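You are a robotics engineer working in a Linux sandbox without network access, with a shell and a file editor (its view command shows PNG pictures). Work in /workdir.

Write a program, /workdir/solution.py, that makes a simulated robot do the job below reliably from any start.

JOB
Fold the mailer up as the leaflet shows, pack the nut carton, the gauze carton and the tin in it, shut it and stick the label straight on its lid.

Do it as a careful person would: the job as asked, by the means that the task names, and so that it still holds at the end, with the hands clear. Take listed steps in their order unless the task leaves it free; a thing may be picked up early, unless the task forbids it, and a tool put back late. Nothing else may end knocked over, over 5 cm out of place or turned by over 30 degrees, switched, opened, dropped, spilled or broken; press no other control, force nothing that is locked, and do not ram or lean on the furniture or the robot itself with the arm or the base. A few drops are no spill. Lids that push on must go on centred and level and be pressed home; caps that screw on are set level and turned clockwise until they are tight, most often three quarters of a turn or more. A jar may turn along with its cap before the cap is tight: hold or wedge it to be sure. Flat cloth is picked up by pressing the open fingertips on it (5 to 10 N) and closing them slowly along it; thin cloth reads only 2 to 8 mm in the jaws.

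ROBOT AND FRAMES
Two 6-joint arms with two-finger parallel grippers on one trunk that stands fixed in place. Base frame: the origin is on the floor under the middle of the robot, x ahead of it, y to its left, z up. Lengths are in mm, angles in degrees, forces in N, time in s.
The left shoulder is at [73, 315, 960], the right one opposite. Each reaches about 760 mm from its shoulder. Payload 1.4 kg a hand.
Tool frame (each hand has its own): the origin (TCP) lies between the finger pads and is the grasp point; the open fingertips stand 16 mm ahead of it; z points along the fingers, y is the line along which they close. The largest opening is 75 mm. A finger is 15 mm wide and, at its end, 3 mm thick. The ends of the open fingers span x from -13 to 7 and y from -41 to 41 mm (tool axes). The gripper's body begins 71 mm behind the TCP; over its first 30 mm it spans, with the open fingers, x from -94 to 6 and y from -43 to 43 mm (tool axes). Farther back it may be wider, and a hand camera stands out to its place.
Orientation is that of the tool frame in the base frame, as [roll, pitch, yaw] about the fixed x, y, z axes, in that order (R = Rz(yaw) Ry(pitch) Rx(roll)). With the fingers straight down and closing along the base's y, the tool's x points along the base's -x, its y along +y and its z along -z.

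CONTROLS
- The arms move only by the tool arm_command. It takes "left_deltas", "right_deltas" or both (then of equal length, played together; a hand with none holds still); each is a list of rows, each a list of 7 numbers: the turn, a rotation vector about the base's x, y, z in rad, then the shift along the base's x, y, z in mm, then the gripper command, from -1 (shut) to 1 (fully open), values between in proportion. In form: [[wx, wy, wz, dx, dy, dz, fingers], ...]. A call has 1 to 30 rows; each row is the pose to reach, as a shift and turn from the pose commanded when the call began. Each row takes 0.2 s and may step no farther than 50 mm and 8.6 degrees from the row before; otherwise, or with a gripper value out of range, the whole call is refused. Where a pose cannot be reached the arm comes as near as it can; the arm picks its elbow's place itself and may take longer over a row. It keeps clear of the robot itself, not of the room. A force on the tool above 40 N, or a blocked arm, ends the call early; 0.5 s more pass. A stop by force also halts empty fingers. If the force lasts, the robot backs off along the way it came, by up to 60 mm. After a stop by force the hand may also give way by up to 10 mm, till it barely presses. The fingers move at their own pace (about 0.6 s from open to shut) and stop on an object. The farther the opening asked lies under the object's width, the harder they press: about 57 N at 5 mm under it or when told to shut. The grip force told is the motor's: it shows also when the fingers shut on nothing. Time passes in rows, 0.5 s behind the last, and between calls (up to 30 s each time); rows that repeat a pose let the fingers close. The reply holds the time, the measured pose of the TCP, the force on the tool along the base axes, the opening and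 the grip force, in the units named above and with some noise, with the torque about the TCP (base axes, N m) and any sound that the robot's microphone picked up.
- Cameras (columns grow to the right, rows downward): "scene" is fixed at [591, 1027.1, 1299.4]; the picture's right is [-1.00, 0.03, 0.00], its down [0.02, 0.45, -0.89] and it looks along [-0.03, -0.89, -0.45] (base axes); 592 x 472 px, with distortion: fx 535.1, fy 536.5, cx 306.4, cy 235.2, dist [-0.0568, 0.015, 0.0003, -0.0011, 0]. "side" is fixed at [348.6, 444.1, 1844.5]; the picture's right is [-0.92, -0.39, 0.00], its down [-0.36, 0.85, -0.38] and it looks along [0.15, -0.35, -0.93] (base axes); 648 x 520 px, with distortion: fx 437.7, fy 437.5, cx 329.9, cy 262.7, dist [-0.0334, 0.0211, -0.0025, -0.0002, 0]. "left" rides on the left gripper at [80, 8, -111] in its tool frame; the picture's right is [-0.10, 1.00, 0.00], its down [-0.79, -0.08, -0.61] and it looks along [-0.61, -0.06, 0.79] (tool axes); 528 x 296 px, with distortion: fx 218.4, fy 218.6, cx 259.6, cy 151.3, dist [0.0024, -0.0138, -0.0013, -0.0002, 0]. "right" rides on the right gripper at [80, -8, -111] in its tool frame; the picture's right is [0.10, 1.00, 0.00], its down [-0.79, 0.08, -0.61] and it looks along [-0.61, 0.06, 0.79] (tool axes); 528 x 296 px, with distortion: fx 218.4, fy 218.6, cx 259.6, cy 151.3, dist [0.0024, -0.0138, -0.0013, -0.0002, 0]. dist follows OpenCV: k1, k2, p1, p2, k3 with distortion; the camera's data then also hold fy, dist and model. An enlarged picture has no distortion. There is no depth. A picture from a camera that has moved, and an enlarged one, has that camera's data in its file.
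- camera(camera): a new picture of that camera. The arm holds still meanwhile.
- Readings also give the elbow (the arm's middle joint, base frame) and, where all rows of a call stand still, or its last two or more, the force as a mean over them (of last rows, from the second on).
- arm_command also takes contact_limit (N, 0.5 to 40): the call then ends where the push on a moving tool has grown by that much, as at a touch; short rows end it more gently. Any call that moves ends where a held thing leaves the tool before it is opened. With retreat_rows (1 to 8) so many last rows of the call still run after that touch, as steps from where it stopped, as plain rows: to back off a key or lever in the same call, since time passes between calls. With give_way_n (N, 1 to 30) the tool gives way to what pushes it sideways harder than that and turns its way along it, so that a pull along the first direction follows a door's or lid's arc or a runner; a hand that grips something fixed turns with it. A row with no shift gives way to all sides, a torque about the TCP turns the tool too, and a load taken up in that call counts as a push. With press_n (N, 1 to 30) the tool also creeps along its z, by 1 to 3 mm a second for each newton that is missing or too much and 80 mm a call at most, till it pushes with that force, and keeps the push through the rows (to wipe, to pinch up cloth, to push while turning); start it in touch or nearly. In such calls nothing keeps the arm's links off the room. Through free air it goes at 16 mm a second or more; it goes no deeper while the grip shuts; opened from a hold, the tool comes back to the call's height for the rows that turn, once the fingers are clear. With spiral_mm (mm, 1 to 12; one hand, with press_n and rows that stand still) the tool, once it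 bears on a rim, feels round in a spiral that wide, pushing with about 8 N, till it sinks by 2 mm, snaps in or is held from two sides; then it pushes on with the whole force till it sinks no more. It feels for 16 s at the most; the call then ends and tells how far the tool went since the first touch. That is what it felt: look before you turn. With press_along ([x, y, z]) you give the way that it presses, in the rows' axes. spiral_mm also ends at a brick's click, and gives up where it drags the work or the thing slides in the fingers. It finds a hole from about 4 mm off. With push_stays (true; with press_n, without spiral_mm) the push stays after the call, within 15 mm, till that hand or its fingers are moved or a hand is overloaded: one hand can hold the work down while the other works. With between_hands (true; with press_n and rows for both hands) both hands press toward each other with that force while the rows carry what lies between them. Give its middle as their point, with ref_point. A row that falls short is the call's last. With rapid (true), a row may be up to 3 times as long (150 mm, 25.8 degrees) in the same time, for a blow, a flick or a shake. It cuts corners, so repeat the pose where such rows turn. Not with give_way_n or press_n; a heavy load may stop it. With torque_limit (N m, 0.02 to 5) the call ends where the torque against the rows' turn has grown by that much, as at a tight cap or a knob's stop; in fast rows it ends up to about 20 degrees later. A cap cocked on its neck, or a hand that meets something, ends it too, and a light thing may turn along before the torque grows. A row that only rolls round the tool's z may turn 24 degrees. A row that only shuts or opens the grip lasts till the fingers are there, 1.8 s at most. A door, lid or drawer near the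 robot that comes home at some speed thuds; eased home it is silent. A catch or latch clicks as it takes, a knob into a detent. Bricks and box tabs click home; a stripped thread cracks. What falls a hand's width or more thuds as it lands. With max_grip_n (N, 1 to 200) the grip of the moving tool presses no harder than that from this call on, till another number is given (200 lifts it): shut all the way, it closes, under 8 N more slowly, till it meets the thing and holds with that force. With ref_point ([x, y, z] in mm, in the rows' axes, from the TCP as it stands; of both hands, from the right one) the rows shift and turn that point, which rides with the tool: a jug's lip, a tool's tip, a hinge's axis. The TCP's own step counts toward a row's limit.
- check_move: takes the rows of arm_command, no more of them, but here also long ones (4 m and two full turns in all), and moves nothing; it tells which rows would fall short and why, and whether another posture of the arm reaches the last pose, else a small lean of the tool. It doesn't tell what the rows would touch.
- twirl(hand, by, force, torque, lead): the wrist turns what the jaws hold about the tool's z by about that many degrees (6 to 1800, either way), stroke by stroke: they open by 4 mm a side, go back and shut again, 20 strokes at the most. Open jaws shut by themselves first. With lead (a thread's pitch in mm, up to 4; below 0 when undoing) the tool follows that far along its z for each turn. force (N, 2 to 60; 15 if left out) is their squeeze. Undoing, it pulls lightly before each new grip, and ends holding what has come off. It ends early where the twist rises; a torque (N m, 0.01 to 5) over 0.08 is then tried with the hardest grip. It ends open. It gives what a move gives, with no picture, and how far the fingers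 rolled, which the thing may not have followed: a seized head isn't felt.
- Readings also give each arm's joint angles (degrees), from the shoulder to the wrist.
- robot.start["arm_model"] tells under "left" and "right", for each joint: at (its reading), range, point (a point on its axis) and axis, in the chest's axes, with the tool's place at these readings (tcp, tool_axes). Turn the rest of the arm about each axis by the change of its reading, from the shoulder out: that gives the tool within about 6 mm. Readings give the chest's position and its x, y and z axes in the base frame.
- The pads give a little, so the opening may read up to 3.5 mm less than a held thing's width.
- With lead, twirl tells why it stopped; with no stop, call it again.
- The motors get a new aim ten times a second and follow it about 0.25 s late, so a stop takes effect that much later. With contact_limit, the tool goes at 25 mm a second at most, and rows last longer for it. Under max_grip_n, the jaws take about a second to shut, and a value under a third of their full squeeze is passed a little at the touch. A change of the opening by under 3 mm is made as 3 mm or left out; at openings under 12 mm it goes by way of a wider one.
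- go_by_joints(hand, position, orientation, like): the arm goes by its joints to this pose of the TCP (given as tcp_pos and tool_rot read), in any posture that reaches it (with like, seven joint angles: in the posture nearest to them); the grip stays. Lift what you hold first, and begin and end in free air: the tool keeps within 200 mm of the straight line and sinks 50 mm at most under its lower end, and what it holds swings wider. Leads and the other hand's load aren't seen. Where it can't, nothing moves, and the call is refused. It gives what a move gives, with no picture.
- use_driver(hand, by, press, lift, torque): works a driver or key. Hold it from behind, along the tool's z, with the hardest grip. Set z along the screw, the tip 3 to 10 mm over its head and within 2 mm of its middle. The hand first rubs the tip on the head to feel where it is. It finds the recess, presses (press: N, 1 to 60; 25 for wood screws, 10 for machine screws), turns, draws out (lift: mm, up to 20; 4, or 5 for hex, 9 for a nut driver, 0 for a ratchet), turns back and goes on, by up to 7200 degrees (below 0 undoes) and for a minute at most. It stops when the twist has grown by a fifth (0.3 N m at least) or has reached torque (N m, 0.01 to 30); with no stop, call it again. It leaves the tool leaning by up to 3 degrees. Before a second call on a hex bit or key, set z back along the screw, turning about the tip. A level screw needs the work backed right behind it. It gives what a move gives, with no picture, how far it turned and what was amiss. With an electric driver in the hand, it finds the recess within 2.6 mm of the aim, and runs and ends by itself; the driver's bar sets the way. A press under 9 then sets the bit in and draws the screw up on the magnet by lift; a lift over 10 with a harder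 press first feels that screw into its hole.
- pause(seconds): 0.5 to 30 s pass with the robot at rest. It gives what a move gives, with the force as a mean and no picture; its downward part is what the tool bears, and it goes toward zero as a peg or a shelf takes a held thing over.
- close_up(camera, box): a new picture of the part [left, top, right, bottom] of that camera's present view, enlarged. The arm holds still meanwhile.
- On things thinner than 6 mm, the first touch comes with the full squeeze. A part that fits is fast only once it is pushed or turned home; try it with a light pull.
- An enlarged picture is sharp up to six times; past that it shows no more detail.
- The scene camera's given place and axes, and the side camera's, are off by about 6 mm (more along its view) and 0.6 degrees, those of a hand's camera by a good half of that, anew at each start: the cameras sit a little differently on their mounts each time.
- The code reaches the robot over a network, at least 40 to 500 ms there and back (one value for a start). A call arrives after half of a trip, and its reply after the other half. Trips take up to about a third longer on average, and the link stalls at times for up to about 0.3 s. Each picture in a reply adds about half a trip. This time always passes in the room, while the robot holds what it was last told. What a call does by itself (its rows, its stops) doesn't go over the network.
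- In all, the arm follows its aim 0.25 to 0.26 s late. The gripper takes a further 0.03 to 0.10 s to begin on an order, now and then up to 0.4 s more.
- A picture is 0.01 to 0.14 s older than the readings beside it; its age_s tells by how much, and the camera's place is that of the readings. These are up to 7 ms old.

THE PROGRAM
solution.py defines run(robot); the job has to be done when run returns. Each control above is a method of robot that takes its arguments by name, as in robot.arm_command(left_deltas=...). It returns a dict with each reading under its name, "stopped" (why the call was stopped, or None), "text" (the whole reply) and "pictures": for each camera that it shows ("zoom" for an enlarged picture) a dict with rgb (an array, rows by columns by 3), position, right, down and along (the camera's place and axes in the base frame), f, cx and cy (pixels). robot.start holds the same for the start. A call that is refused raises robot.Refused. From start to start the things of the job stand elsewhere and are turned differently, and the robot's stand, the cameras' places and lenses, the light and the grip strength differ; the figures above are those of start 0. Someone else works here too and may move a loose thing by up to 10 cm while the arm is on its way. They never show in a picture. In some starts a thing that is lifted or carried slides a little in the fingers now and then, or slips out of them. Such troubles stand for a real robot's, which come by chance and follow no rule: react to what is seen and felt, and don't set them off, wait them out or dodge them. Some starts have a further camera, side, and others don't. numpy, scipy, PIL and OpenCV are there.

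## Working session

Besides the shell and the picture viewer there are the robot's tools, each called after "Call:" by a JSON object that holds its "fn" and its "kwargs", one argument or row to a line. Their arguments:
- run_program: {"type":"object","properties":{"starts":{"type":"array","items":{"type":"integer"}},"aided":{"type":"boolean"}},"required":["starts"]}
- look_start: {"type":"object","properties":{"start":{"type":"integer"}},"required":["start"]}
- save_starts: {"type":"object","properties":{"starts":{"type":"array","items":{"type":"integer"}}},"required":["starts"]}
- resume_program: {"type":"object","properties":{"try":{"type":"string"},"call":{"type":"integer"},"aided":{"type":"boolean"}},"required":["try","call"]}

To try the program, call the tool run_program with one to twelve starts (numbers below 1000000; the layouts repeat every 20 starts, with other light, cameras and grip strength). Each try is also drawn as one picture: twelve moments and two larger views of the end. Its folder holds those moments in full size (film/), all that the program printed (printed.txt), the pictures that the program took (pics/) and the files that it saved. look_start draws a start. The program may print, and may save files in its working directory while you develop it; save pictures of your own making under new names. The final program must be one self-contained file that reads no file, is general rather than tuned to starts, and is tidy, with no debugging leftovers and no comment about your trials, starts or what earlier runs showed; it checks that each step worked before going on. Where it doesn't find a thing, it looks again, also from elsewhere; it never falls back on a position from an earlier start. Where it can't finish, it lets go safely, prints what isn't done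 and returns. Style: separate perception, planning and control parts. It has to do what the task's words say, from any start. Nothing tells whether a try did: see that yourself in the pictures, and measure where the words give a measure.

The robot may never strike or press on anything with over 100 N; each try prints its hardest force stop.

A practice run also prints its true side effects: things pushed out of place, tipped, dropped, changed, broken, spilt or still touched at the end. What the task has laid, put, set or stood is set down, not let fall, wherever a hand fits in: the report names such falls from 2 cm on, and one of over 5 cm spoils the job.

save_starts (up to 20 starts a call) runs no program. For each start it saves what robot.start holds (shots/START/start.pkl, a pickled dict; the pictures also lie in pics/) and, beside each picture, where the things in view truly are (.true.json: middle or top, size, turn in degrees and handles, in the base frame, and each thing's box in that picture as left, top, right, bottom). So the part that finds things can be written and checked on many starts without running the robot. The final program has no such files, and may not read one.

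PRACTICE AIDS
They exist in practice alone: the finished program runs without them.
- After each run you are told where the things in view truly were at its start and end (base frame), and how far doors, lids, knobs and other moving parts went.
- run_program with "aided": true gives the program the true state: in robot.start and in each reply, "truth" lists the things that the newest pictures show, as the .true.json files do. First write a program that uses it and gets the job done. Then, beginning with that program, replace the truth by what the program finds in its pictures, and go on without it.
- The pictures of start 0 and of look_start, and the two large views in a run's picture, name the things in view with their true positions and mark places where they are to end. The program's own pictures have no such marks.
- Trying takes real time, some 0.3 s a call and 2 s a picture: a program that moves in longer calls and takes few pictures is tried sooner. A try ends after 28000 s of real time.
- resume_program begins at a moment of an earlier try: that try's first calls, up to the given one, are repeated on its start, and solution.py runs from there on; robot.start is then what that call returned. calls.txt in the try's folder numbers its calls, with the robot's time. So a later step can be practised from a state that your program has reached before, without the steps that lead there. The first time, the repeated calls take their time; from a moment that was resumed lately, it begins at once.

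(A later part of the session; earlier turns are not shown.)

```bash
cd /workdir && cat src/see.py
```

```text
GOOD_FIT = 0.42
SEARCH_ORDER = ['back'] + [name for name in CREASES if name not in ('back', 'topL', 'topR')]
TELLTALES = {'back': ('base', 'tuck', 'lid'), 'lid': ('tuck',), 'front': ('front_earL', 'front_earR'), 'outerL': ('topL', 'innerL'),
             'outerR': ('topR', 'innerR')}
MAP_CELL = 6.0
TABLE_MAP = np.dstack([*np.mgrid[-90:1050:MAP_CELL, -660:660:MAP_CELL], np.full((190, 220), TABLE)])
WORK_AREA = (np.abs(TABLE_MAP[..., 0] - 530) < 200) & (np.abs(TABLE_MAP[..., 1]) < 450)
BLANK_MAP = np.min(list(OUTLINE_MAPS.values()), 0)


def off_blank(place, points):
    """How far points on the table lie outside the flat blank in this place."""
    flat = apply(inverse(place), points)[..., :2] - MAP_ORIGIN
    within = np.clip(flat, 0, (679, 629))
    return sample(BLANK_MAP, within) + np.linalg.norm(flat - within, axis=-1)


def colours_at(views, cells):
    seen = [(view, *view.sees(TABLE_MAP[cells])) for view in views]
    return np.vstack([sample(view.rgb, pixels)[shown] for view, pixels, shown in seen]).astype(float)


def find_palette(views, place=None):
    """The mat's colour in one camera's views, and the card's tint beside it; None if they show too little. Without the
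    flat blank's place, the mat is taken to be the greyer half of the table."""
    if place is None:
        colours = colours_at(views, WORK_AREA)
        ranked = colours[np.argsort(tint_of(colours / 128))]
        mat, card = (ranked[int(a * len(ranked)):int(b * len(ranked))] for a, b in ((.15, .45), (.8, .95)))
    else:
        off = off_blank(place, TABLE_MAP)
        mat, card = colours_at(views, WORK_AREA & (off > 25) & (off < 150)), colours_at(views, off < -12)
    if min(len(mat), len(card)) < 150:
        return None
    mat = np.median(mat, 0) + 1
    return mat, max(0.1, np.median(tint_of(card / mat)))


def find_blank(views):
    """The flat blank's place, and the places in which the single views show it; None if it is not found."""
    yaws, reach = np.arange(0, 360, 5), int(330 / MAP_CELL)
    patch = np.dstack([*np.mgrid[-reach:reach + 1, -reach:reach + 1] * MAP_CELL, np.zeros((2 * reach + 1,) * 2)])
    offs = [off_blank(flat_frame(0, 0, yaw), patch) for yaw in yaws]
    stencils = [np.float32((off < 1) - 1.0 * ((off > 1) & (off < 35))) for off in offs]
    matches = []
    for view in views:
        pixels, shown = view.sees(TABLE_MAP)
        evidence = (2 * sample(view.card, pixels) - 1) * (shown & (TABLE_MAP[..., 0] > 230))
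        matches.append(np.array([cv2.matchTemplate(evidence, s, cv2.TM_CCORR) / np.abs(s).sum() for s in stencils]))
    window = dict(size=(5, 19, 19), mode=('wrap', 'nearest', 'nearest'))
    total = sum(maximum_filter(match, **window) + 0.2 * match for match in matches)
    near = maximum_filter(total == total.max(), **window)

    def place(scores):
        turn, i, j = np.unravel_index(scores.argmax(), scores.shape)
        return flat_frame(*TABLE_MAP[i + reach, j + reach, :2], wrap(yaws[turn]))
    singles = [(view, place(match * near)) for view, match in zip(views, matches) if match[near].max() > 0.4]
    return (place(total), singles) if len(singles) > 1 else None


def survey_blank(world, views):
    """Find the flat blank in the first views, and with it the cameras' colours and errors. Returns whether it was found."""
    by_camera = {view.camera: [v for v in views if v.camera == view.camera] for view in views}
    world.palettes = {camera: find_palette(by_camera[camera]) for camera in HANDS}
    found = find_blank([world.adopt(view) for view in views if view.camera in HANDS])
    if found is None:
        return False
    world.may_have_slid(30, 10, found[0])
    spots = vec((-170, -20, CARD), (170, -20, CARD), (0, 220, CARD))
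    for view, pixels in [(view, view.project(apply(place, spots))) for view, place in found[1]]:
        world.observe_spots(view, spots, pixels, 4.0)
    world.observe([view for view, _ in found[1]])
    palettes = {camera: find_palette([world.adopt(v) for v in own], world.ground) for camera, own in by_camera.items()}
    world.palettes.update({camera: palette for camera, palette in palettes.items() if palette})
    used = [view for view, _ in found[1]]
    world.observe([world.adopt(view) for view in views if view.camera in world.palettes and view not in used])
    return True


def likeness(world, views, folds=None, panels=PANELS, slack=0.5):
    """For each panel, how well its cut edges show within this many mm of the model's, and over how many samples. Once
    the box stands, the lid's edges count only away from it, where they cannot be taken for the walls'."""
    frames, total = world.panels(**(folds or {})), np.zeros((len(PANELS), 2))
    which = np.array([name in panels for name in PANELS])[EDGE_PANEL]
    of_lid = np.isin(list(PANELS), carried_by('lid'))[EDGE_PANEL[which]] & ('back' in world.locked)
    for view in views:
        *edges, seen = world.edges_in(view, frames, which)
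        seen &= ~of_lid | (np.abs(apply(inverse(world.ground), edges[0])) > (97, 63, 81)).any(1)
        if seen.any():
            points, pixels, normals, cut = (values[seen] for values in edges)
            reach = 0.7 + slack * view.f[0] / np.linalg.norm(points - view.pose[:3, 3], axis=1)[:, None]
            strength = edge_strength(view, pixels, normals, cut, np.linspace(-reach, reach + np.maximum(cut, 0)[:, None], 9)[..., 0].T).max(1)
            card = sample(view.card, pixels - (reach + 2) * normals)
            merit = np.tanh(strength / 0.06) * (0.3 + 0.7 * card) + 0.3 * card - 0.65 - (points[:, 2] < TABLE - 4)
            np.add.at(total, EDGE_PANEL[which][seen], np.column_stack([merit, np.ones(len(merit))]))
    return total.T


def fold_choices(world, name):
    """The states to try for one crease, and the panels that tell them apart."""
    if name == 'back':
        return ([dict(back=a, tilt=a) for a in np.arange(0, 45, 1.0)] + [dict(back=a, tilt=0) for a in np.arange(30, 125, 1.0)]), PANELS
    top, inner = 'top' + name[-1], 'inner' + name[-1]
    if name == inner:
        return [{top: 0.46 * a, inner: 0.54 * a} for a in range(0, 190, 3)], [name]
    if name.startswith('outer'):
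        rolled = [{top: 0.42 * a, inner: 0.58 * a} for a in (0, 40, 80, 105, 130, 180)]
        return [{name: a, **state} for a in np.arange(-8, 96, 2.5) for state in rolled], carried_by(name)
    if name == 'lid' and 'tuck' not in world.locked and world.doubt('tuck') + world.folds['tuck'] > 15:
        return [dict(lid=a, tuck=t) for a in range(-12, 99, 3) for t in (0, *range(36, 130, 9))], carried_by(name)
    return [{name: a} for a in np.arange(-40 if 'ear' in name else -15, 130, 2.5)], carried_by(name)


def find_place(world, views, folds):
    """The place near the known one in which the mailer, so folded, covers nothing but card in the views."""
    frames, ground = world.panels(**folds), world.ground
    points = np.vstack([apply(frames[name], np.insert(EDGE_POINT - 4 * EDGE_NORMAL, 2, 1.5, 1)[EDGE_PANEL == i][::3])
                        for i, name in enumerate(PANELS)])
    shifts = np.mgrid[-120:121:8, -120:121:8, :1].reshape(3, -1).T
    best = (-np.inf, ground)
    for turn in range(-48, 49, 4):
        turned = about(ground[:3, 3], UP, turn)
        scores = -0.02 * (np.linalg.norm(shifts, axis=1) + abs(turn))
        for view in views:
            pixels, shown = view.sees(apply(turned, points) + shifts[:, None])
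            scores += np.where(shown, sample(view.card, pixels), 0.8).sum(1)
        best = max(best, (scores.max(), frame(p=shifts[scores.argmax()]) @ turned @ ground), key=lambda pair: pair[0])
    return best[1]


def track_mailer(world, views, former):
    """Fit the mailer to the views, whether it has been folded as expected or is nearer its former folds, and also if
    it has been moved. Returns how good the fit is."""
    for name in ANGLES:
        world.expect(name, *world.locked.get(name, (None, np.hypot(world.doubt(name), 1.0))))
    prior, expected = (world.x, world.cov), world.folds
    unsure = [name.replace('tilt', 'back') for name in ANGLES if world.doubt(name) > 3.5]
    unsure += [name for name in ('outerL', 'outerR') if expected[name] > 70]

    def fit(place, folds, spread):
        world.x, world.cov = prior[0].copy(), prior[1].copy()
        world.may_have_slid(spread, spread / 2, place)
        for name in folds.keys() - world.locked.keys():
            angle = folds[name]
            world.expect(name, angle, min(world.doubt(name) + abs(angle - expected[name]), 10 if name.startswith('top') else 1.5 * spread))
        world.observe(views, 4)

    def search(name):
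        states, panels = fold_choices(world, name)

        def merit(state):
            surprise = min(abs(state.get(name, world.folds[name]) - folds[name]) for folds in (expected, former))
            return likeness(world, views, state, panels, 1.5)[0].sum() - 3 * bool(state) - min(surprise, 40) / (8 if name in unsure else 3)
        for crease, angle in max([{}] + states, key=merit).items():
            world.expect(crease, angle)

    def refine(place, folds):
        fit(place, folds, 4)
        for searched in unsure, ():
            score, samples = likeness(world, views)
            poor = [name for name, bad in zip(PANELS, score < 0.33 * samples - 1) if bad]
            poor += ['lid'] * int(score.sum() < GOOD_FIT * samples.sum())
            for name in SEARCH_ORDER:
                if name not in world.locked and (name in searched or set(poor) & {name, *TELLTALES.get(name, ())}):
                    search(name)
            fit(world.ground, world.folds, 1.5)
        score, samples = likeness(world, views).sum(1)
        return score, score / max(samples, 100), world.x, world.cov
    results = [refine(world.ground, expected)]
    rocked = [dict(former, back=a, tilt=a) for a in (12, 25) if former['back'] < 45]
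    for folds in [former, expected] + rocked:
        if max(result[1] for result in results) < GOOD_FIT:
            world.x, world.cov = prior
            results.append(refine(find_place(world, [world.adopt(view) for view in views], folds), folds))
    _, share, world.x, world.cov = max(results, key=lambda result: result[0])
    if share < GOOD_FIT / 2:
        world.x, world.cov = prior
    return share


def mosaic(views, level):
    """The colours on the table's map, as most of the views show them if all that they show lay at this level."""
    seen = [(view, *view.sees(TABLE_MAP + (level - TABLE) * UP)) for view in views]
    colours = np.ma.array([sample(view.colour, pixels) for view, pixels, _ in seen],
                          mask=[np.dstack([~shown] * 3) for _, _, shown in seen])
    return np.ma.median(colours, 0).filled(1).astype(np.float32)


def find_table_edge(colours, blank):
    """Where the table ends towards the robot: a rim's width before the mat does."""
    beside = (np.abs(TABLE_MAP[..., 1]) < 480) & (off_blank(blank, TABLE_MAP) > 10)
    rim = ((tint_of(colours) > 0.15) & beside).sum(1) > 0.6 * beside.sum(1)
    x = TABLE_MAP[:, 0, 0]
    return x[rim & (x < 450)].max(initial=BASE['left'][0]) - 10


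def find_leaflet(colours):
    """The solid that the leaflet's stand fills, or None."""
    white = cv2.morphologyEx(np.uint8((colours.min(2) > 1.15) & (tint_of(colours) < 0.06)), cv2.MORPH_OPEN, np.ones((2, 25)))
    if white.sum() < 100:
        return None
    foot = cv2.boxPoints(cv2.minAreaRect(np.float32(TABLE_MAP[white > 0][:, :2])))
    return np.array([(*corner, TABLE + z) for corner in foot for z in (0, 250)])


def rectangle(width, length):
    return vec((-1, -1), (1, -1), (1, 1), (-1, 1)) * (width / 2, length / 2)


class Looks:
    """A thing's looks: a white patch of this size amid a hue, which weights on the logarithms of red, green and blue
    and an offset tell. The hue fills a body of this outline and height; one without height is a mere surround.
    It is looked for at these yaws, and counts as seen from this least merit on."""

    def __init__(self, patch, hue, outline, height, yaws, least):
        self.patch, self.hue, self.outline, self.height = rectangle(*patch), vec(*hue), outline, height
        self.yaws, self.least = yaws, least

    def marks(self, view, pixels):
        """How much each pixel has the hue, and how white it is."""
        colour = sample(view.colour, pixels)
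        hue = np.log(colour + 0.1) @ self.hue[:3] + self.hue[3]
        white = np.minimum(np.maximum((colour - 0.9) / 0.4, (sample(view.rgb, pixels) - 210.0) / 28).min(-1), 1)
        if not self.height:
            white *= 1 - sample(view.card, pixels)
        return [np.float32(np.clip(mark, 0, 1)) for mark in (hue / 0.3, white)]

    def stencils(self, yaw, foot, cell, half):
        """Weights for the two marks on a map of the top's plane, on which the foot shows shifted this far."""
        def drawn(points):
            hull = cv2.convexHull(np.round(16 * (points[:, ::-1] / cell + half)).astype(np.int32))
            return cv2.fillConvexPoly(np.zeros((2 * half + 1,) * 2, np.uint8), hull, 1, shift=4)

        def rim(area, width):
            return (cv2.distanceTransform(area, cv2.DIST_L2, 3) * cell < width) & (area > 0)

        def contrast(area, whole, width):
            ring = rim(1 - whole, width)
            return np.float32(area / area.sum() - ring / max(ring.sum(), 1))
        top, patch = (outline @ rot(UP, yaw)[:2, :2].T for outline in (self.outline, self.patch))
        body, patch = drawn(np.vstack([top, top + foot])), drawn(patch)
        return contrast(body > patch, body, self.height / 2), contrast(rim(patch, 5), patch, 4.5) * self.patch.any()


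THINGS = {'gauze carton': Looks((45, 34), (-2, 3, -1, -0.03), rectangle(52, 44), ITEM_HEIGHT, range(0, 180, 10), 0.18),
          'nut carton': Looks((32, 62), (-1, 0, 1, -0.05), rectangle(42, 72), ITEM_HEIGHT, range(0, 180, 10), 0.3),
          'tin': Looks((0, 0), (1, -2, 1, -0.04), cv2.ellipse2Poly((0, 0), (240, 240), 0, 0, 360, 10) / 10, ITEM_HEIGHT, (0,), 0.3),
          'label': Looks((60, 85), (0, 0, -1.5, 0.5), rectangle(104, 129), 0, range(-90, 90, 10), 0.48),
          'peeled label': Looks((60, 85), (0, 0, 0, 1), rectangle(70, 95), 0, range(-90, 90, 6), 0.52)}


def match_thing(view, name, plane, reach, cell, yaws):
    """How well a thing shows at best with its top in this plane, within this reach of the origin, and in what pose."""
    looks = THINGS[name]
    half = int((np.linalg.norm(looks.outline, axis=1).max() + 1.4 * looks.height) / cell)
    n = int(reach / cell) + half
    spots = np.dstack([*np.mgrid[-n:n + 1, -n:n + 1] * cell, np.zeros((2 * n + 1,) * 2)])
    pixels, shown = view.sees(apply(plane, spots))
    marks = [mark * shown for mark in looks.marks(view, pixels)]
    eye, best = apply(inverse(plane), view.pose[:3, 3]), (-np.inf,)
    foot = np.clip(eye[:2] * looks.height / (abs(eye[2]) + looks.height), -18, 18)
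    for yaw in yaws:
        hue, white = (cv2.matchTemplate(*pair, cv2.TM_CCORR) for pair in zip(marks, looks.stencils(yaw, foot, cell, half)))
        merit = np.maximum(hue, 0) * (bool(looks.height) + white)
        i, j = np.unravel_index(merit.argmax(), merit.shape)
        if merit[i, j] > best[0]:
            best = merit[i, j], plane @ frame(rot(UP, yaw), spots[i + half, j + half])
    return best


def find_thing(views, name, plane, reach, share=1.0):
    """The pose in which a thing stands on this plane, within this reach of its origin; None if its merit is under this
    share of the least."""
    looks, matches = THINGS[name], []
    for view in views:
        top = plane @ frame(p=looks.height * UP)
        top[:3, 3] = match_thing(view, name, top, reach, 2.5, looks.yaws)[1][:3, 3]
        top = match_thing(view, name, top, min(reach, 20), 1.5, looks.yaws)[1]
        matches.append(match_thing(view, name, top, 4, 0.5, range(-7, 8) if len(looks.yaws) > 1 else (0,)))
    merit, top = max(matches, key=lambda match: match[0])
    return top @ frame(p=-looks.height * UP) if merit > share * looks.least else None
```

```bash
cd /workdir && wc -l src/*.py && cat mk.sh && cat src/job.py
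```

```text
   215 src/ctl.py
   172 src/dev.py
   128 src/geo.py
   760 src/job.py
   166 src/model.py
   762 src/plan.py
   283 src/see.py
   403 src/world.py
  2889 total
#!/bin/bash
# usage: mk.sh [run_dir checkpoint] < experiment   -> solution.py ; prints the call number to resume from
cd /workdir
cat src/geo.py src/model.py src/world.py $(ls src/see.py src/plan.py 2>/dev/null) src/ctl.py $(ls src/job.py 2>/dev/null) src/dev.py > lib.py
cp lib.py solution.py
if [ -n "$1" ]; then python3 - "$1" "$2" <<'PY'
import sys,glob,zlib,base64
d=glob.glob(f'runs/{sys.argv[1]}*')[0]
f=sorted(glob.glob(f'{d}/ck_{sys.argv[2]}_*.pkl'))[0];t=float(f.split('_')[-1][:-4])
L=[l.split() for l in open(d+'/calls.txt') if 'pause' in l]
print('resume',d.split('/')[1],'call',min(L,key=lambda l:abs(float(l[1])-t))[:2],t)
open('solution.py','a').write(f"\nCK='{base64.b64encode(zlib.compress(open(f,'rb').read())).decode()}'\n")
PY
fi
cat >> solution.py


ITEM_GRIP = 8.0
PARKED = (0, 8, 100, 45, 90, 0)
SURVEY = [(-22, 0, 85, 85, 90, 0), (8, -20, 110, 85, 90, 0), (28, 0, 85, 80, 90, 0), (52, 0, 85, 80, 90, 0)]
HOVERS = [(-60, 0, 130, .1, 0, 0, 75), (-30, 0, 60, .2, 0, 0, 0), (-60, 60, 110, .4, -.4, -60, 75),
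          (-60, -60, 110, .4, .4, 60, 75), (30, 0, 90, .7, 0, 0, 0), (-100, 0, 50, 0, -.3, 70, 75), (0, 30, 60, .4, .3, -70, 75)]
FRONT_EDGE = ('tilt', 'back'), 'front', (-40, -123.9), (.08, 1)
HOLDS = {'edge': [(0, 5, 85), (.3, 25, 85), (.6, 45, 85)], 'front': [(0, 40, 24), (.3, 60, 24), (.6, 78, 24)],
         'back': [(0, 150, 0), (.3, 195, 0)]}
SIDE_WALL = {'outer': 89.7, 'top': 82, 'inner': 97.5, 'front_ear': 89.5, 'back_ear': 89.5}
FLAP_STATES = ((0, 0), (0, 20), (-3, 40), (-5, 60), (-7, 75), (-9, 91), (5, 77), (20, 62), (36, 47), (20, 47))
DRAWN_OUT = {44: 0, 49: 0, 54: 0, 59: 5, 64: 10, 73: 20, 86: 40}


class Hands:
    """The single strokes of the two hands, and the looks between them."""

    def __init__(self, rig):
        self.rig, self.world = rig, rig.world
        self.planner, self.holding = Planner(self.world, rig.laden), {}
        self.former, self.doubted, self.found = self.world.folds, {}, {}
        self.set_down, self.label_grip = set(), None

    def other_arm(self, hand):
        other = OTHER[hand]
        return self.planner.arm_cloud(other, self.rig.tool(other), self.rig.gap[other], self.rig.push[other])

    def travel(self, hand, goal):
        rig = self.rig
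        rig.regain(hand)
        for _ in range(2):
            way = self.planner.route(hand, rig.goal[hand], goal.pose, max(goal.gap, rig.opening(hand)), self.other_arm(hand))
            gaps = np.interp(range(len(way)), (len(way) - 4, len(way) - 1), (max(goal.gap, rig.gap[hand]), goal.gap))
            rig.move({hand: [Goal(link_frames(hand, q)[6], gap) for q, gap in zip(way, gaps)]}, speed=45, turn=8)
            if not rig.regain(hand):
                return

    def park(self, hand):
        """Take a hand that holds nothing out of the other one's way."""
        pose = link_frames(hand, PARKED)[6]
        if hand not in self.holding and apart(self.rig.goal[hand], pose)[0] > 20:
            self.travel(hand, Goal(pose, 0))

    def views(self, swing=0):
        """Pictures of the mailer from the fixed cameras and from the hands that are free."""
        rig, frames = self.rig, self.world.panels()
        points = np.vstack([apply(frames[name], PANEL_POINTS[name][::5]) for name in PANELS])
        middle = (points.min(0) + points.max(0)) / 2
        around = (points[:, None] + block(-35, 35, -35, 35, 0, 35)).reshape(-1, 3)
        free = [hand for hand in HANDS if hand not in self.holding]
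        for hand in sorted(free, key=lambda h: rig.goal[h][2, 3]):
            stroke = viewing(hand, middle, (swing - 55) * SIDE[hand], 46, 470)
            self.travel(hand, self.planner.choose(hand, *stroke, self.other_arm(hand))[1][0])
        return [rig.picture(camera, around) for camera in self.world.palettes if camera in free or camera not in HANDS]

    def look(self):
        """Fit the mailer's model to new pictures; if it fits poorly, to more of them from elsewhere."""
        world, views = self.world, []
        before = world.x, world.cov
        for swing in 0, 40:
            world.x, world.cov = (values.copy() for values in before)
            views += self.views(swing)
            fit = self.see(views)
            if fit > GOOD_FIT:
                break
        if fit < GOOD_FIT / 2:
            raise Failed('the mailer cannot be made out')
        self.former = world.folds

    def peer(self, hand, spot, dip, distance, reach):
        """An enlarged picture of what lies round a spot, from the hand's camera."""
        bearing = np.degrees(np.arctan2(*(spot - BASE[hand])[1::-1]))
        self.travel(hand, self.plan(hand, viewing(hand, spot, bearing, dip, distance, range(-120, 121, 40)))[0])
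        return self.rig.picture(hand, spot + block(-reach, reach, -reach, reach, 0, 20))

    def doubt(self, name, pose):
        """A thing does not show in its pose: call the stroke off, unless a closer look has already found it there."""
        if apart(self.doubted.get(name, np.eye(4)), pose)[0] > 4:
            self.doubted[name] = pose
            raise Moved(f'the {name} has been moved')

    def confirm(self, hand):
        """See from where the hand is that the mailer is still in its place."""
        score, samples = likeness(self.world, [self.rig.picture(hand)], slack=4).sum(1)
        self.trace(f'near {score / max(samples, 1):.2f}/{samples:.0f}', hand)
        if score < 0.3 * samples - 3:
            self.doubt('mailer', self.world.ground)

    def confirm_thing(self, hand, name, pose):
        """See from where the hand is that a thing is still in its pose. Returns how far it shows off that along the
        closing line; so flat a view tells little of the rest."""
        seen = find_thing([self.rig.picture(hand)], name, pose, 30, 0.5)
        self.trace(f'seen {seen is not None and apply(inverse(pose), seen[:3, 3])}', hand)
        miss = np.inf if seen is None else apart(seen, pose)[0]
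        if miss > 10:
            self.doubt(name, pose)
        return (seen - pose)[:3, 3] @ self.rig.tool(hand)[:3, 1] if miss < 18 and not within_walls(self.world, pose) else 0

    def approach(self, hand, goal):
        self.travel(hand, goal)
        if set(self.holding.values()) <= {'down'}:
            self.confirm(hand)

    def see(self, views):
        return track_mailer(self.world, views, self.former)

    def drag(self, places, table_edge):
        rig = self.rig
        paths = {hand: self.planner.choose(hand, *dragging(self.world, hand, places, table_edge))[1] for hand in HANDS}
        self.park('right')
        for hand in HANDS:
            self.approach(hand, paths[hand][0])
        rig.move({hand: path[1:4] for hand, path in paths.items()}, speed=5)
        rig.move({hand: path[4:-1] for hand, path in paths.items()}, speed=10)
        rig.move({hand: [Goal(rig.tool(hand)), path[-1]] for hand, path in paths.items()}, speed=10)
        self.world.may_have_slid(10, 5, places[-1])

    def pair(self, hand, options, path, spots, force):
        """Plan a stroke, and a hold for the other hand that keeps clear of it."""
        other, planner = OTHER[hand], self.planner
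        away = self.world.ground[:3, 0] * SIDE[other] - UP
        spot = apply(self.world.ground, (*spots[0][1:], CARD))
        kept_free, plans = planner.arm_cloud(other, placed(aim(away, -UP), spot), 0), []
        for extent in (40, 90, 1000):
            try:
                cost, work = planner.choose(hand, options, path, kept_free[np.linalg.norm(kept_free - spot, axis=1) < extent])
                held = [g for g in work if not g.alone]
                more, hold = planner.choose(other, *holding(self.world, other, spots, force, [g.folds for g in held[::2]]),
                                            planner.swept(hand, held))
            except Failed:
                continue
            plans.append((cost + more, work, hold[:4]))
            if more < 1.5:
                break
        if not plans:
            raise Failed('no room for both hands')
        return min(plans, key=lambda plan: plan[0])[1:]

    def hold(self, hand, hold):
        self.park(OTHER[hand])
        self.approach(hand, hold[0])
        self.rig.move({hand: hold[1:2]}, speed=8)
        self.rig.settle(hand)
        self.rig.move({hand: hold[2:]}, speed=5)
        self.holding[hand] = 'down'

    def let_go(self, hand, hold):
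        self.rig.move({hand: [hold[-1].pose] + hold[-2::-1]}, speed=10)
        del self.holding[hand]

    def pry(self, hand, force, angle):
        """Lift the blank's front edge while the other hand holds the back wall, so that the back crease yields."""
        rig, other = self.rig, OTHER[hand]
        work, hold = self.pair(hand, *prying(self.world, *FRONT_EDGE, force, angle), HOLDS['edge'], 20)
        self.hold(other, hold)
        self.approach(hand, work[0])
        for _ in range(4):
            rig.move({hand: work[1:2]}, speed=10)
            rig.move({hand: work[2:4]}, speed=2)
            rig.move({hand: work[4:]}, speed=3)
            rig.wait(8)
            self.trace('pry', hand)
            if not rig.met_nothing(hand):
                rig.move({hand: [work[5], Goal(frame(p=-2.5 * work[5].push) @ work[5].pose), work[0]]}, speed=8)
                break
            rig.move({hand: [Goal(frame(p=30 * UP) @ rig.goal[hand]), work[0]]}, speed=12)
        self.let_go(other, hold)
        self.world.expect('back', 8, 6)
        self.world.expect('tilt', 4, 6)

    def take(self, hand, angle=62):
        """Grip the front wall by its raised edge, which bends the back crease; set the base down and bend the front one."""
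        rig, other = self.rig, OTHER[hand]
        states = [dict(tilt=a, back=max(a, 30), front=angle - a) for a in np.linspace(angle, 0, 4)[1:]]
        states += [dict(tilt=0, back=30, front=a) for a in (85, 108, 85, 64)]
        work, hold = self.pair(hand, *taking(self.world, *FRONT_EDGE, 5, angle, states), HOLDS['edge'], 20)
        self.hold(other, hold)
        self.approach(hand, work[0])
        rig.move({hand: work[1:2]}, speed=10)
        rig.move({hand: work[2:10] + [Goal(work[10].pose, CARD), work[10]]}, speed=4, dwell=3, max_grip_n=40)
        rig.wait(6)
        for crease in FRONT_EDGE[0]:
            self.world.expect(crease, angle)
        self.check_grip(hand, 'front wall')
        self.let_go(other, hold)
        self.park(other)
        rig.move({hand: [Goal(g.pose, 0, -3 * UP) for g in work[11:-2]]}, speed=5)
        rig.wait(10)
        self.trace('front', hand)
        rig.move({hand: work[-2:]}, speed=5)
        self.release(hand)
        for name, value in ('tilt', 25), ('back', 25), ('front', 56):
            self.world.expect(name, value)

    def crease(self, hand, work, name):
        """Play a stroke that overfolds a crease, with a rest at its peak."""
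        rig = self.rig
        top = max(range(len(work)), key=lambda i: work[i].folds.get(name, -90))
        self.approach(hand, work[0])
        for i in range(1, top + 1, 4):
            rig.move({hand: work[i:min(i + 4, top + 1)]}, speed=6)
            self.trace(name, hand)
        rig.wait(10)
        self.trace('peak', hand)
        reached = min(work[:top + 1], key=lambda goal: np.linalg.norm(apply(goal.pose, TIP) - rig.tip(hand)) - 8 * (goal is work[top]))
        rig.move({hand: work[top + 1:]}, speed=8)
        self.world.expect(name, 0.59 * reached.folds[name], 10)

    def sweep(self, hand, wall, angle, squeeze):
        work, hold = self.pair(hand, *sweeping(self.world, wall, angle, squeeze), HOLDS[wall], 20)
        self.hold(OTHER[hand], hold)
        self.world.expect('tilt', 0)
        self.crease(hand, work, wall)
        self.let_go(OTHER[hand], hold)
        self.world.expect('tilt', self.world.folds['back'] * (self.world.folds['back'] < 45), 4)
        for tag in ACROSS:
            self.world.expect(wall + '_ear' + tag, -5)

    def plan(self, hand, stroke):
        self.park(OTHER[hand])
        return self.planner.choose(hand, *stroke, self.other_arm(hand))[1]

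    def grasp(self, hand, wall, states):
        rig, work = self.rig, self.plan(hand, grasping(self.world, hand, wall, states))
        self.approach(hand, work[0])
        rig.move({hand: work[1:2]}, speed=8)
        self.confirm(hand)
        rig.settle(hand)
        rig.move({hand: [Goal(work[1].pose, 0)]}, dwell=6, max_grip_n=40)
        self.check_grip(hand, wall + ' wall')
        rig.move({hand: [Goal(work[1].pose, 0, -8 * UP), Goal(work[2].pose, 0, -8 * UP)]}, speed=4, turn=3)
        for name, angle in states[0].items():
            self.world.expect(name, angle, 3)
        self.world.may_have_slid(3, 2)
        self.holding[hand] = wall

    def release(self, hand, back=70):
        """Stop pushing, open the fingers if they grip, and draw back."""
        rig, opening = self.rig, self.rig.opening(hand)
        rig.move({hand: [rig.tool(hand)]})
        if 0.8 < opening < 20 and all(rig.grip(hand, 36) < 31 for _ in range(2)):
            raise Failed(f'the {hand} hand does not open')
        if self.holding.get(hand) in GRIPS:
            self.world.expect(self.holding[hand], None, 4)
        self.holding.pop(hand, None)
        for pose in rig.goal[hand] @ frame(p=-back * UP), frame(p=back * UP) @ rig.goal[hand]:
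            if self.planner.reaches(hand, pose):
                return rig.move({hand: [pose]}, speed=10)

    def check_grip(self, hand, what, width=CARD, widest=CARD):
        self.trace(f'grip {self.rig.opening(hand)}', hand)
        if not max(1, width - 5) < self.rig.opening(hand) < widest + 3:
            raise Failed(f'the {what} is not in the fingers')

    def shift(self, hand, place):
        """Carry the gripped mailer to this place."""
        rig, start = self.rig, self.world.ground
        poses = [blend(start, place, s) @ inverse(start) @ rig.goal[hand] for s in np.linspace(0, 1, 5)]
        rig.move({hand: [frame(p=6 * UP) @ P for P in poses]}, speed=10)
        self.trace('carried', hand)
        rig.move({hand: [poses[-1], Goal(poses[-1], 0, -8 * UP)]}, speed=10)
        self.trace('set', hand)
        self.world.may_have_slid(4, 2, place)

    def turn(self, hand, name, angle):
        self.crease(hand, self.plan(hand, turning(self.world, name, angle)), name)

    def raise_flap(self, hand, tag):
        """The other hand, which grips the mailer, rolls it aside, and brings it down again once a finger is under the flap."""
        rig, other, work = self.rig, OTHER[hand], self.plan(hand, raising(self.world, tag))
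        held = carrying(self.world, rig.goal[other], 'base', [{}] + [{'roll': g.folds['roll']} for g in work])[1:]
        rig.move({other: [rig.goal[other], held[0]]}, speed=5, turn=3)
        self.trace('lifted', other)
        self.travel(hand, work[0])
        rig.move({hand: work[1:3]}, speed=5)
        self.trace('under', hand)
< truncated lines 303-475 >
...elf.label_grip))[0])
        self.check_label(hand)
        rig.move({hand: self.plan(hand, laying(self.world, self.label_grip))}, speed=4)
        self.rig.laden.remove(hand)
        try:
            hold = self.plan(other, pressing(self.world, other, *(LABEL_SPOT + (0, 13, -1)), 0, 6, 25))
            self.hold(other, hold)
        finally:
            rig.grip(hand, 8)
        rig.move({hand: [rig.goal[hand] @ frame(p=-45 * UP)]}, speed=2)
        del self.holding[hand]
        self.let_go(other, hold)


class Job(Hands):
    """The steps of the job, each checked and, if need be, repeated."""

    def __init__(self, rig):
        super().__init__(rig)
        self.table_edge, self.board, self.home = None, None, None

    def until(self, done, what, *attempts, ready=None):
        """Make attempts, with a look after each, until the step is done. One that is called off because the mailer
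        has been moved is made anew."""
        todo, moves, reason = list(attempts), 0, ''
        while not done():
            if not todo:
                raise Failed(what + reason)
            attempt = todo.pop(0)
            try:
                if ready:
                    ready()
                attempt()
            except Failed as failure:
                self.trace(f'FAILED {failure}', 'left')
                reason, moves = f' ({failure})', moves + isinstance(failure, Moved)
                if isinstance(failure, Moved) and moves < 3:
                    todo.insert(0, attempt)
                for hand in sorted(HANDS, key=lambda h: h in self.holding):
                    with suppress(Failed):
                        self.release(hand, 50)
            self.world.may_have_slid(3, 2)
            self.look()

    def past(self, name, angle):
        return lambda: self.world.folds[name] >= angle

    def survey(self):
        rig, world, views = self.rig, self.world, []
        for pair in zip(SURVEY, SURVEY[::-1]):
            rig.move({hand: [Goal(link_frames(hand, s)[6], 0) for s in np.linspace(joints_for(hand, rig.goal[hand]), q, 5)]
                      for hand, q in zip(HANDS, pair)}, speed=45, turn=8, dwell=3)
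            views += [rig.picture(hand) for hand in HANDS]
        views += [rig.picture(camera) for camera in rig.cameras if camera not in HANDS]
        if not survey_blank(world, views):
            raise Failed('the flat mailer is not to be seen')
        self.map_table(views)
        middle = np.clip(world.ground[:3, 3], (390, -60, 0), (440, 60, TABLE))
        tips = []
        for hand in HANDS:
            rig.goal[hand] = rig.tool(hand)
        for hand, hover in product(HANDS, HOVERS):
            with suppress(Failed):
                self.travel(hand, self.plan(hand, hovering(hand, middle, *hover))[0])
                if hover[2] == 60:
                    gap = hover[-1] / 2 + 15
                    tips.append(rig.picture(hand, apply(rig.tool(hand), [(6, -gap, -5), (6, gap, 45)])))
                    world.observe_fingertips(tips[-1])
                views.append(rig.picture(hand))
                world.observe(views[-1:])
        world.observe(views, 4, afresh=True)
        for view in tips:
            world.observe_fingertips(view)
        self.map_table(views[:2 * len(SURVEY)])
        return views, tips

    def map_table(self, views):
        views = [self.world.adopt(view) for view in views if view.camera in HANDS]
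        colours = mosaic(views, TABLE)
        self.table_edge, leaflet = find_table_edge(colours, self.world.ground), find_leaflet(colours)
        if leaflet is not None:
            self.planner.avoid('leaflet', leaflet)
        for name in *ITEMS, 'label':
            if not self.spot(name, views):
                self.search(name)
        gauze, tin, nut = (self.found[name][:3, 3] for name in ITEMS)
        across = np.degrees(np.arctan2(*(tin - nut)[1::-1])) + 90
        self.board = flat_frame(*gauze[:2], across)
        self.planner.avoid('board', apply(self.board, LADEN_BOARD))

    def spot(self, name, views, share=1.0, place=(480, 0), reach=570):
        """Note where these views show a thing. Returns whether they do."""
        plane = flat_frame(*place, -90)
        on_board = self.board is None or all(np.abs(apply(inverse(self.board), plane[:3, 3]))[:2] < (60, 120))
        plane[2, 3] = LABEL_LEVEL if name == 'label' else TABLE + max(BOARD * on_board, CARD * within_walls(self.world, plane))
        pose = find_thing(views, name, plane, reach, share)
        if pose is not None:
            self.found[name] = pose
            if name == 'label':
                self.planner.avoid('feeder', apply(pose, FEEDER))
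        return pose is not None

    def search(self, name):
        """Look for a thing all over the table, until it shows beyond doubt; else take the best match."""
        views = []
        for hand, joints in product(HANDS, SURVEY):
            with suppress(Failed):
                self.park(OTHER[hand])
                self.travel(hand, Goal(link_frames(hand, np.add(joints, (-12, 0, 0, 0, 0, 0)))[6], 0))
                views.append(self.rig.picture(hand))
                if self.spot(name, views[-1:], 2):
                    return
        if not views or not self.spot(name, views):
            raise Failed(f'the {name} is not to be seen')

    def locate(self, hand, name):
        """A thing's pose, from a close look."""
        for dip in (62, 72, 54) * 2:
            last = self.found[name][:3, 3]
            if not self.spot(name, [self.peer(hand, last, dip, 250, 100)], 1, last[:2], 130):
                if dip == 72:
                    self.search(name)
            elif np.linalg.norm(self.found[name][:2, 3] - last[:2]) < 30:
                return self.found[name]
        raise Failed(f'the {name} cannot be made out')

    def shows(self, name, spot, within, share=1.0):
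        """Whether a thing shows this near a spot of the mailer; as light may glare, from two sides."""
        plane = self.world.ground @ frame(p=spot[2] * UP)
        for hand, dip in ('left', 68), ('right', 78):
            pose = find_thing([self.peer(hand, plane[:3, 3], dip, 340 - spot[2], 110)], name, plane, 90, share)
            self.trace(f'shows {name} {pose is not None and (apply(inverse(plane), pose[:3, 3])[:2], round(yaw_of(inverse(plane) @ pose)))}', hand)
            if pose is not None and all(np.abs(apply(inverse(plane), pose[:3, 3]) - spot)[:2] < within):
                return True
        return False

    def near(self, place, mm, degrees):
        return lambda: all(np.less(apart(self.world.ground, flat_frame(*place)), (mm, degrees)))

    def drag_home(self):
        way = self.planner.way_home(self.home, self.table_edge)
        parts = int(np.ceil((len(way) - 1) / 7))
        self.drag(way[:1 + int(np.ceil((len(way) - 1) / parts))], self.table_edge)

    def carry(self, hand, place, *later):
        """Grip the front wall, so that the mailer can go through the later states, and carry it to a place, if one is given."""
        upright = dict(tilt=0, front=88)
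        there = upright if place is None else dict(upright, place=tuple(place))
        self.grasp(hand, 'front', [upright, there] + [{**there, **state} for state in later])
        if place is not None:
            self.shift(hand, flat_frame(*place))

    def free_hands(self):
        if self.holding:
            for hand in list(self.holding):
                self.release(hand)
            self.look()

    def bring(self, place, mm=16, degrees=7):
        """Bring the mailer back to this place if it has strayed from it."""
        def move(which):
            if self.world.folds['front'] < 40:
                return self.drag_home()
            hand = sorted(HANDS, key=lambda h: -SIDE[h] * (self.world.ground[1, 3] + place[1] + 60))[which]
            self.carry(hand, place)
            self.release(hand)
        self.until(self.near(place, mm, degrees), 'the mailer does not come into reach', *(partial(move, i) for i in (0, 0, 1, 0)))

    def centre_blank(self):
        self.home = self.planner.home()
        self.until(self.near(self.home, 40, 20), 'the flat mailer does not come into reach', *[self.drag_home] * 12)
        with suppress(Failed):
            self.bring(self.home, 8, 3)
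        if not self.near(self.home, 8, 3)():
            self.home = self.world.place

    def raise_long_walls(self):
        until = partial(self.until, ready=partial(self.bring, self.home, 20, 9))
        until(self.past('back', 3.5), 'the front edge does not lift', *(partial(self.pry, 'left', force, 33) for force in (8, 9, 10)))
        until(self.past('front', 25), 'the front wall is not caught', *[partial(self.take, 'left')] * 4)
        until(self.past('front', 82), 'the front wall does not stay up',
              *(partial(self.sweep, 'left', 'front', *how) for how in ((150, 4), (156, 6), (162, 8))))
        until(self.past('back', 68), 'the back wall does not stay up',
              *(partial(self.sweep, 'left', 'back', angle, 0) for angle in (148, 150, 146)))

    def fold_in(self, hand, name, angle, ready):
        self.until(self.past(name, 80 if 'wing' in name else 72), f'the {name} does not stay folded',
                   *(partial(self.turn, hand, name, angle + more) for more in (0, 4, 8, 8)), ready=ready)

    def keep_wall(self, hand, wall, place, *later):
        """See to it that this hand grips a wall, with the mailer near this place."""
        def gripped():
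            return self.holding.get(hand) == wall and self.rig.opening(hand) > 1

        def front(first):
            if not first:
                self.bring(place, 30, 10)
            self.carry(hand, None if self.near(place, 16, 7)() else place, *later)

        def back(first):
            upright = [dict(tilt=0, back=89)]
            if first:
                self.bring(place, 30, 10)
            else:
                self.bring(self.planner.gripping_place(hand, partial(grasping, hand=hand, wall=wall, states=upright), place), 9, 3)
            self.grasp(hand, wall, upright)
        self.until(gripped, f'the {wall} wall is not gripped', *(partial(front if wall == 'front' else back, not i) for i in range(4)),
                   ready=self.free_hands)

    def build_side(self, hand, tag, place):
        """The back wall is held while its ear is folded, unless the other side already braces it."""
        def fold_ears():
            self.fold_in(hand, 'back_ear' + tag, 153, front if self.world.locked else back)
            self.fold_in(hand, 'front_ear' + tag, 151, front)
            front()

        front = partial(self.keep_wall, OTHER[hand], 'front', place, dict(roll=-14 * ACROSS[tag]))
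        back = partial(self.keep_wall, OTHER[hand], 'back', place)
        self.until(self.past('outer' + tag, 30), 'the side flap does not rise', *[partial(self.raise_flap, hand, tag)] * 4, ready=fold_ears)
        self.until(lambda: 'outer' + tag in self.world.locked, 'the side wall does not click home',
                   *[partial(self.roll, hand, tag)] * 4, ready=back)

    def build_left_side(self):
        self.build_side('left', 'L', self.home)
        self.world.lock('tilt', 0, 0.5)
        self.free_hands()

    def build_right_side(self):
        y = np.clip(self.planner.solids['feeder'][:, 1].max() + 335, self.home[1], self.home[1] + 120)
        self.build_side('right', 'R', (HOME[0], y, -92))
        for wall in 'front', 'back':
            self.world.lock(wall, 89, 2)
        self.free_hands()

    def pack_item(self, name):
        """An item that falls from the fingers or misses its berth is taken up again, also from inside the mailer."""
        def attempt(hand):
            pose = self.locate(hand, name)
            self.bring(self.planner.packing_place(hand, name, pose))
            self.pack(hand, name, pose)

        try:
            self.until(lambda: name in self.set_down and self.shows(name, (*BERTHS[name], CARD), 7, 0.4), f'the {name} is not packed',
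                       *(partial(attempt, hand) for hand in ('left', 'left', 'left', 'right', 'left')))
        except Failed:
            if not self.shows(name, (0, 0, CARD), (66, 48)):
                raise

    def pack_items(self):
        for name in ITEMS:
            self.pack_item(name)

    def fold_wings(self):
        for hand, name in ('right', 'wingR'), ('left', 'wingL'):
            self.fold_in(hand, name, 150, partial(self.keep_wall, OTHER[hand], 'front', BOX_PLACE))
        self.free_hands()

    def steady_box(self):
        if 'right' not in self.holding:
            if self.world.folds['lid'] < 20:
                self.bring(BOX_PLACE)
            lids = [dict(lid=a) for a in (0, 45, 88)]
            self.hold('right', self.plan('right', pressing(self.world, 'right', 81, 20, 74, 0, 11, 35, lids))[:3])

    def shut_lid(self):
        until = partial(self.until, ready=self.steady_box)
        until(self.past('tuck', 38), 'the tuck flap does not stay folded', *[partial(self.crease_flap, 'left')] * 3)
        until(self.past('lid', 35), 'the lid does not stay bent', *[partial(self.bend_lid, 'left')] * 3)
        for tag in ACROSS:
            self.world.lock('wing' + tag, 90, 1)
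        until(self.past('lid', 64), 'the tuck flap does not go in', *[partial(self.tuck_in, 'left')] * 4)
        self.world.lock('tuck', 90, 1)
        with suppress(Failed):
            self.until(self.past('lid', 89), '', *(partial(self.press_lid, 'right', force) for force in (6, 9)))
        self.until(self.past('lid', 81), 'the lid does not stay shut', *[partial(self.press_lid, 'right', 13)] * 2)

    def stick_label(self):
        def attempt():
            if not labelled():
                loose[:] = 4, 32, -24
                if 'right' not in self.rig.laden:
                    self.peel('right', self.locate('right', 'label'))
                self.lay('right')
                self.look()
            while loose:
                self.press('left', LABEL_SPOT + (0, loose[-1], -1), 36, 8)
                loose.pop()

        def labelled():
            return self.label_grip is not None and not self.rig.laden and self.shows('peeled label', LABEL_SPOT, 40)

        loose = []
        self.until(lambda: not loose and labelled(), 'the label is not on the lid', *[attempt] * 4)

    STEPS = (survey, centre_blank, raise_long_walls, build_left_side, build_right_side, pack_items, fold_wings, shut_lid,
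             stick_label)

    def work(self):
        for number, step in enumerate(self.STEPS):
            try:
                step(self)
            except (Failed, self.rig.robot.Refused) as failure:
                print(f'Stopped: {failure}. Not done:', ', '.join(s.__name__.replace('_', ' ') for s in self.STEPS[number:]))
                for hand in HANDS:
                    with suppress(Failed, self.rig.robot.Refused):
                        self.release(hand)
                return


def run(robot):
    Job(Rig(robot, World())).work()
```

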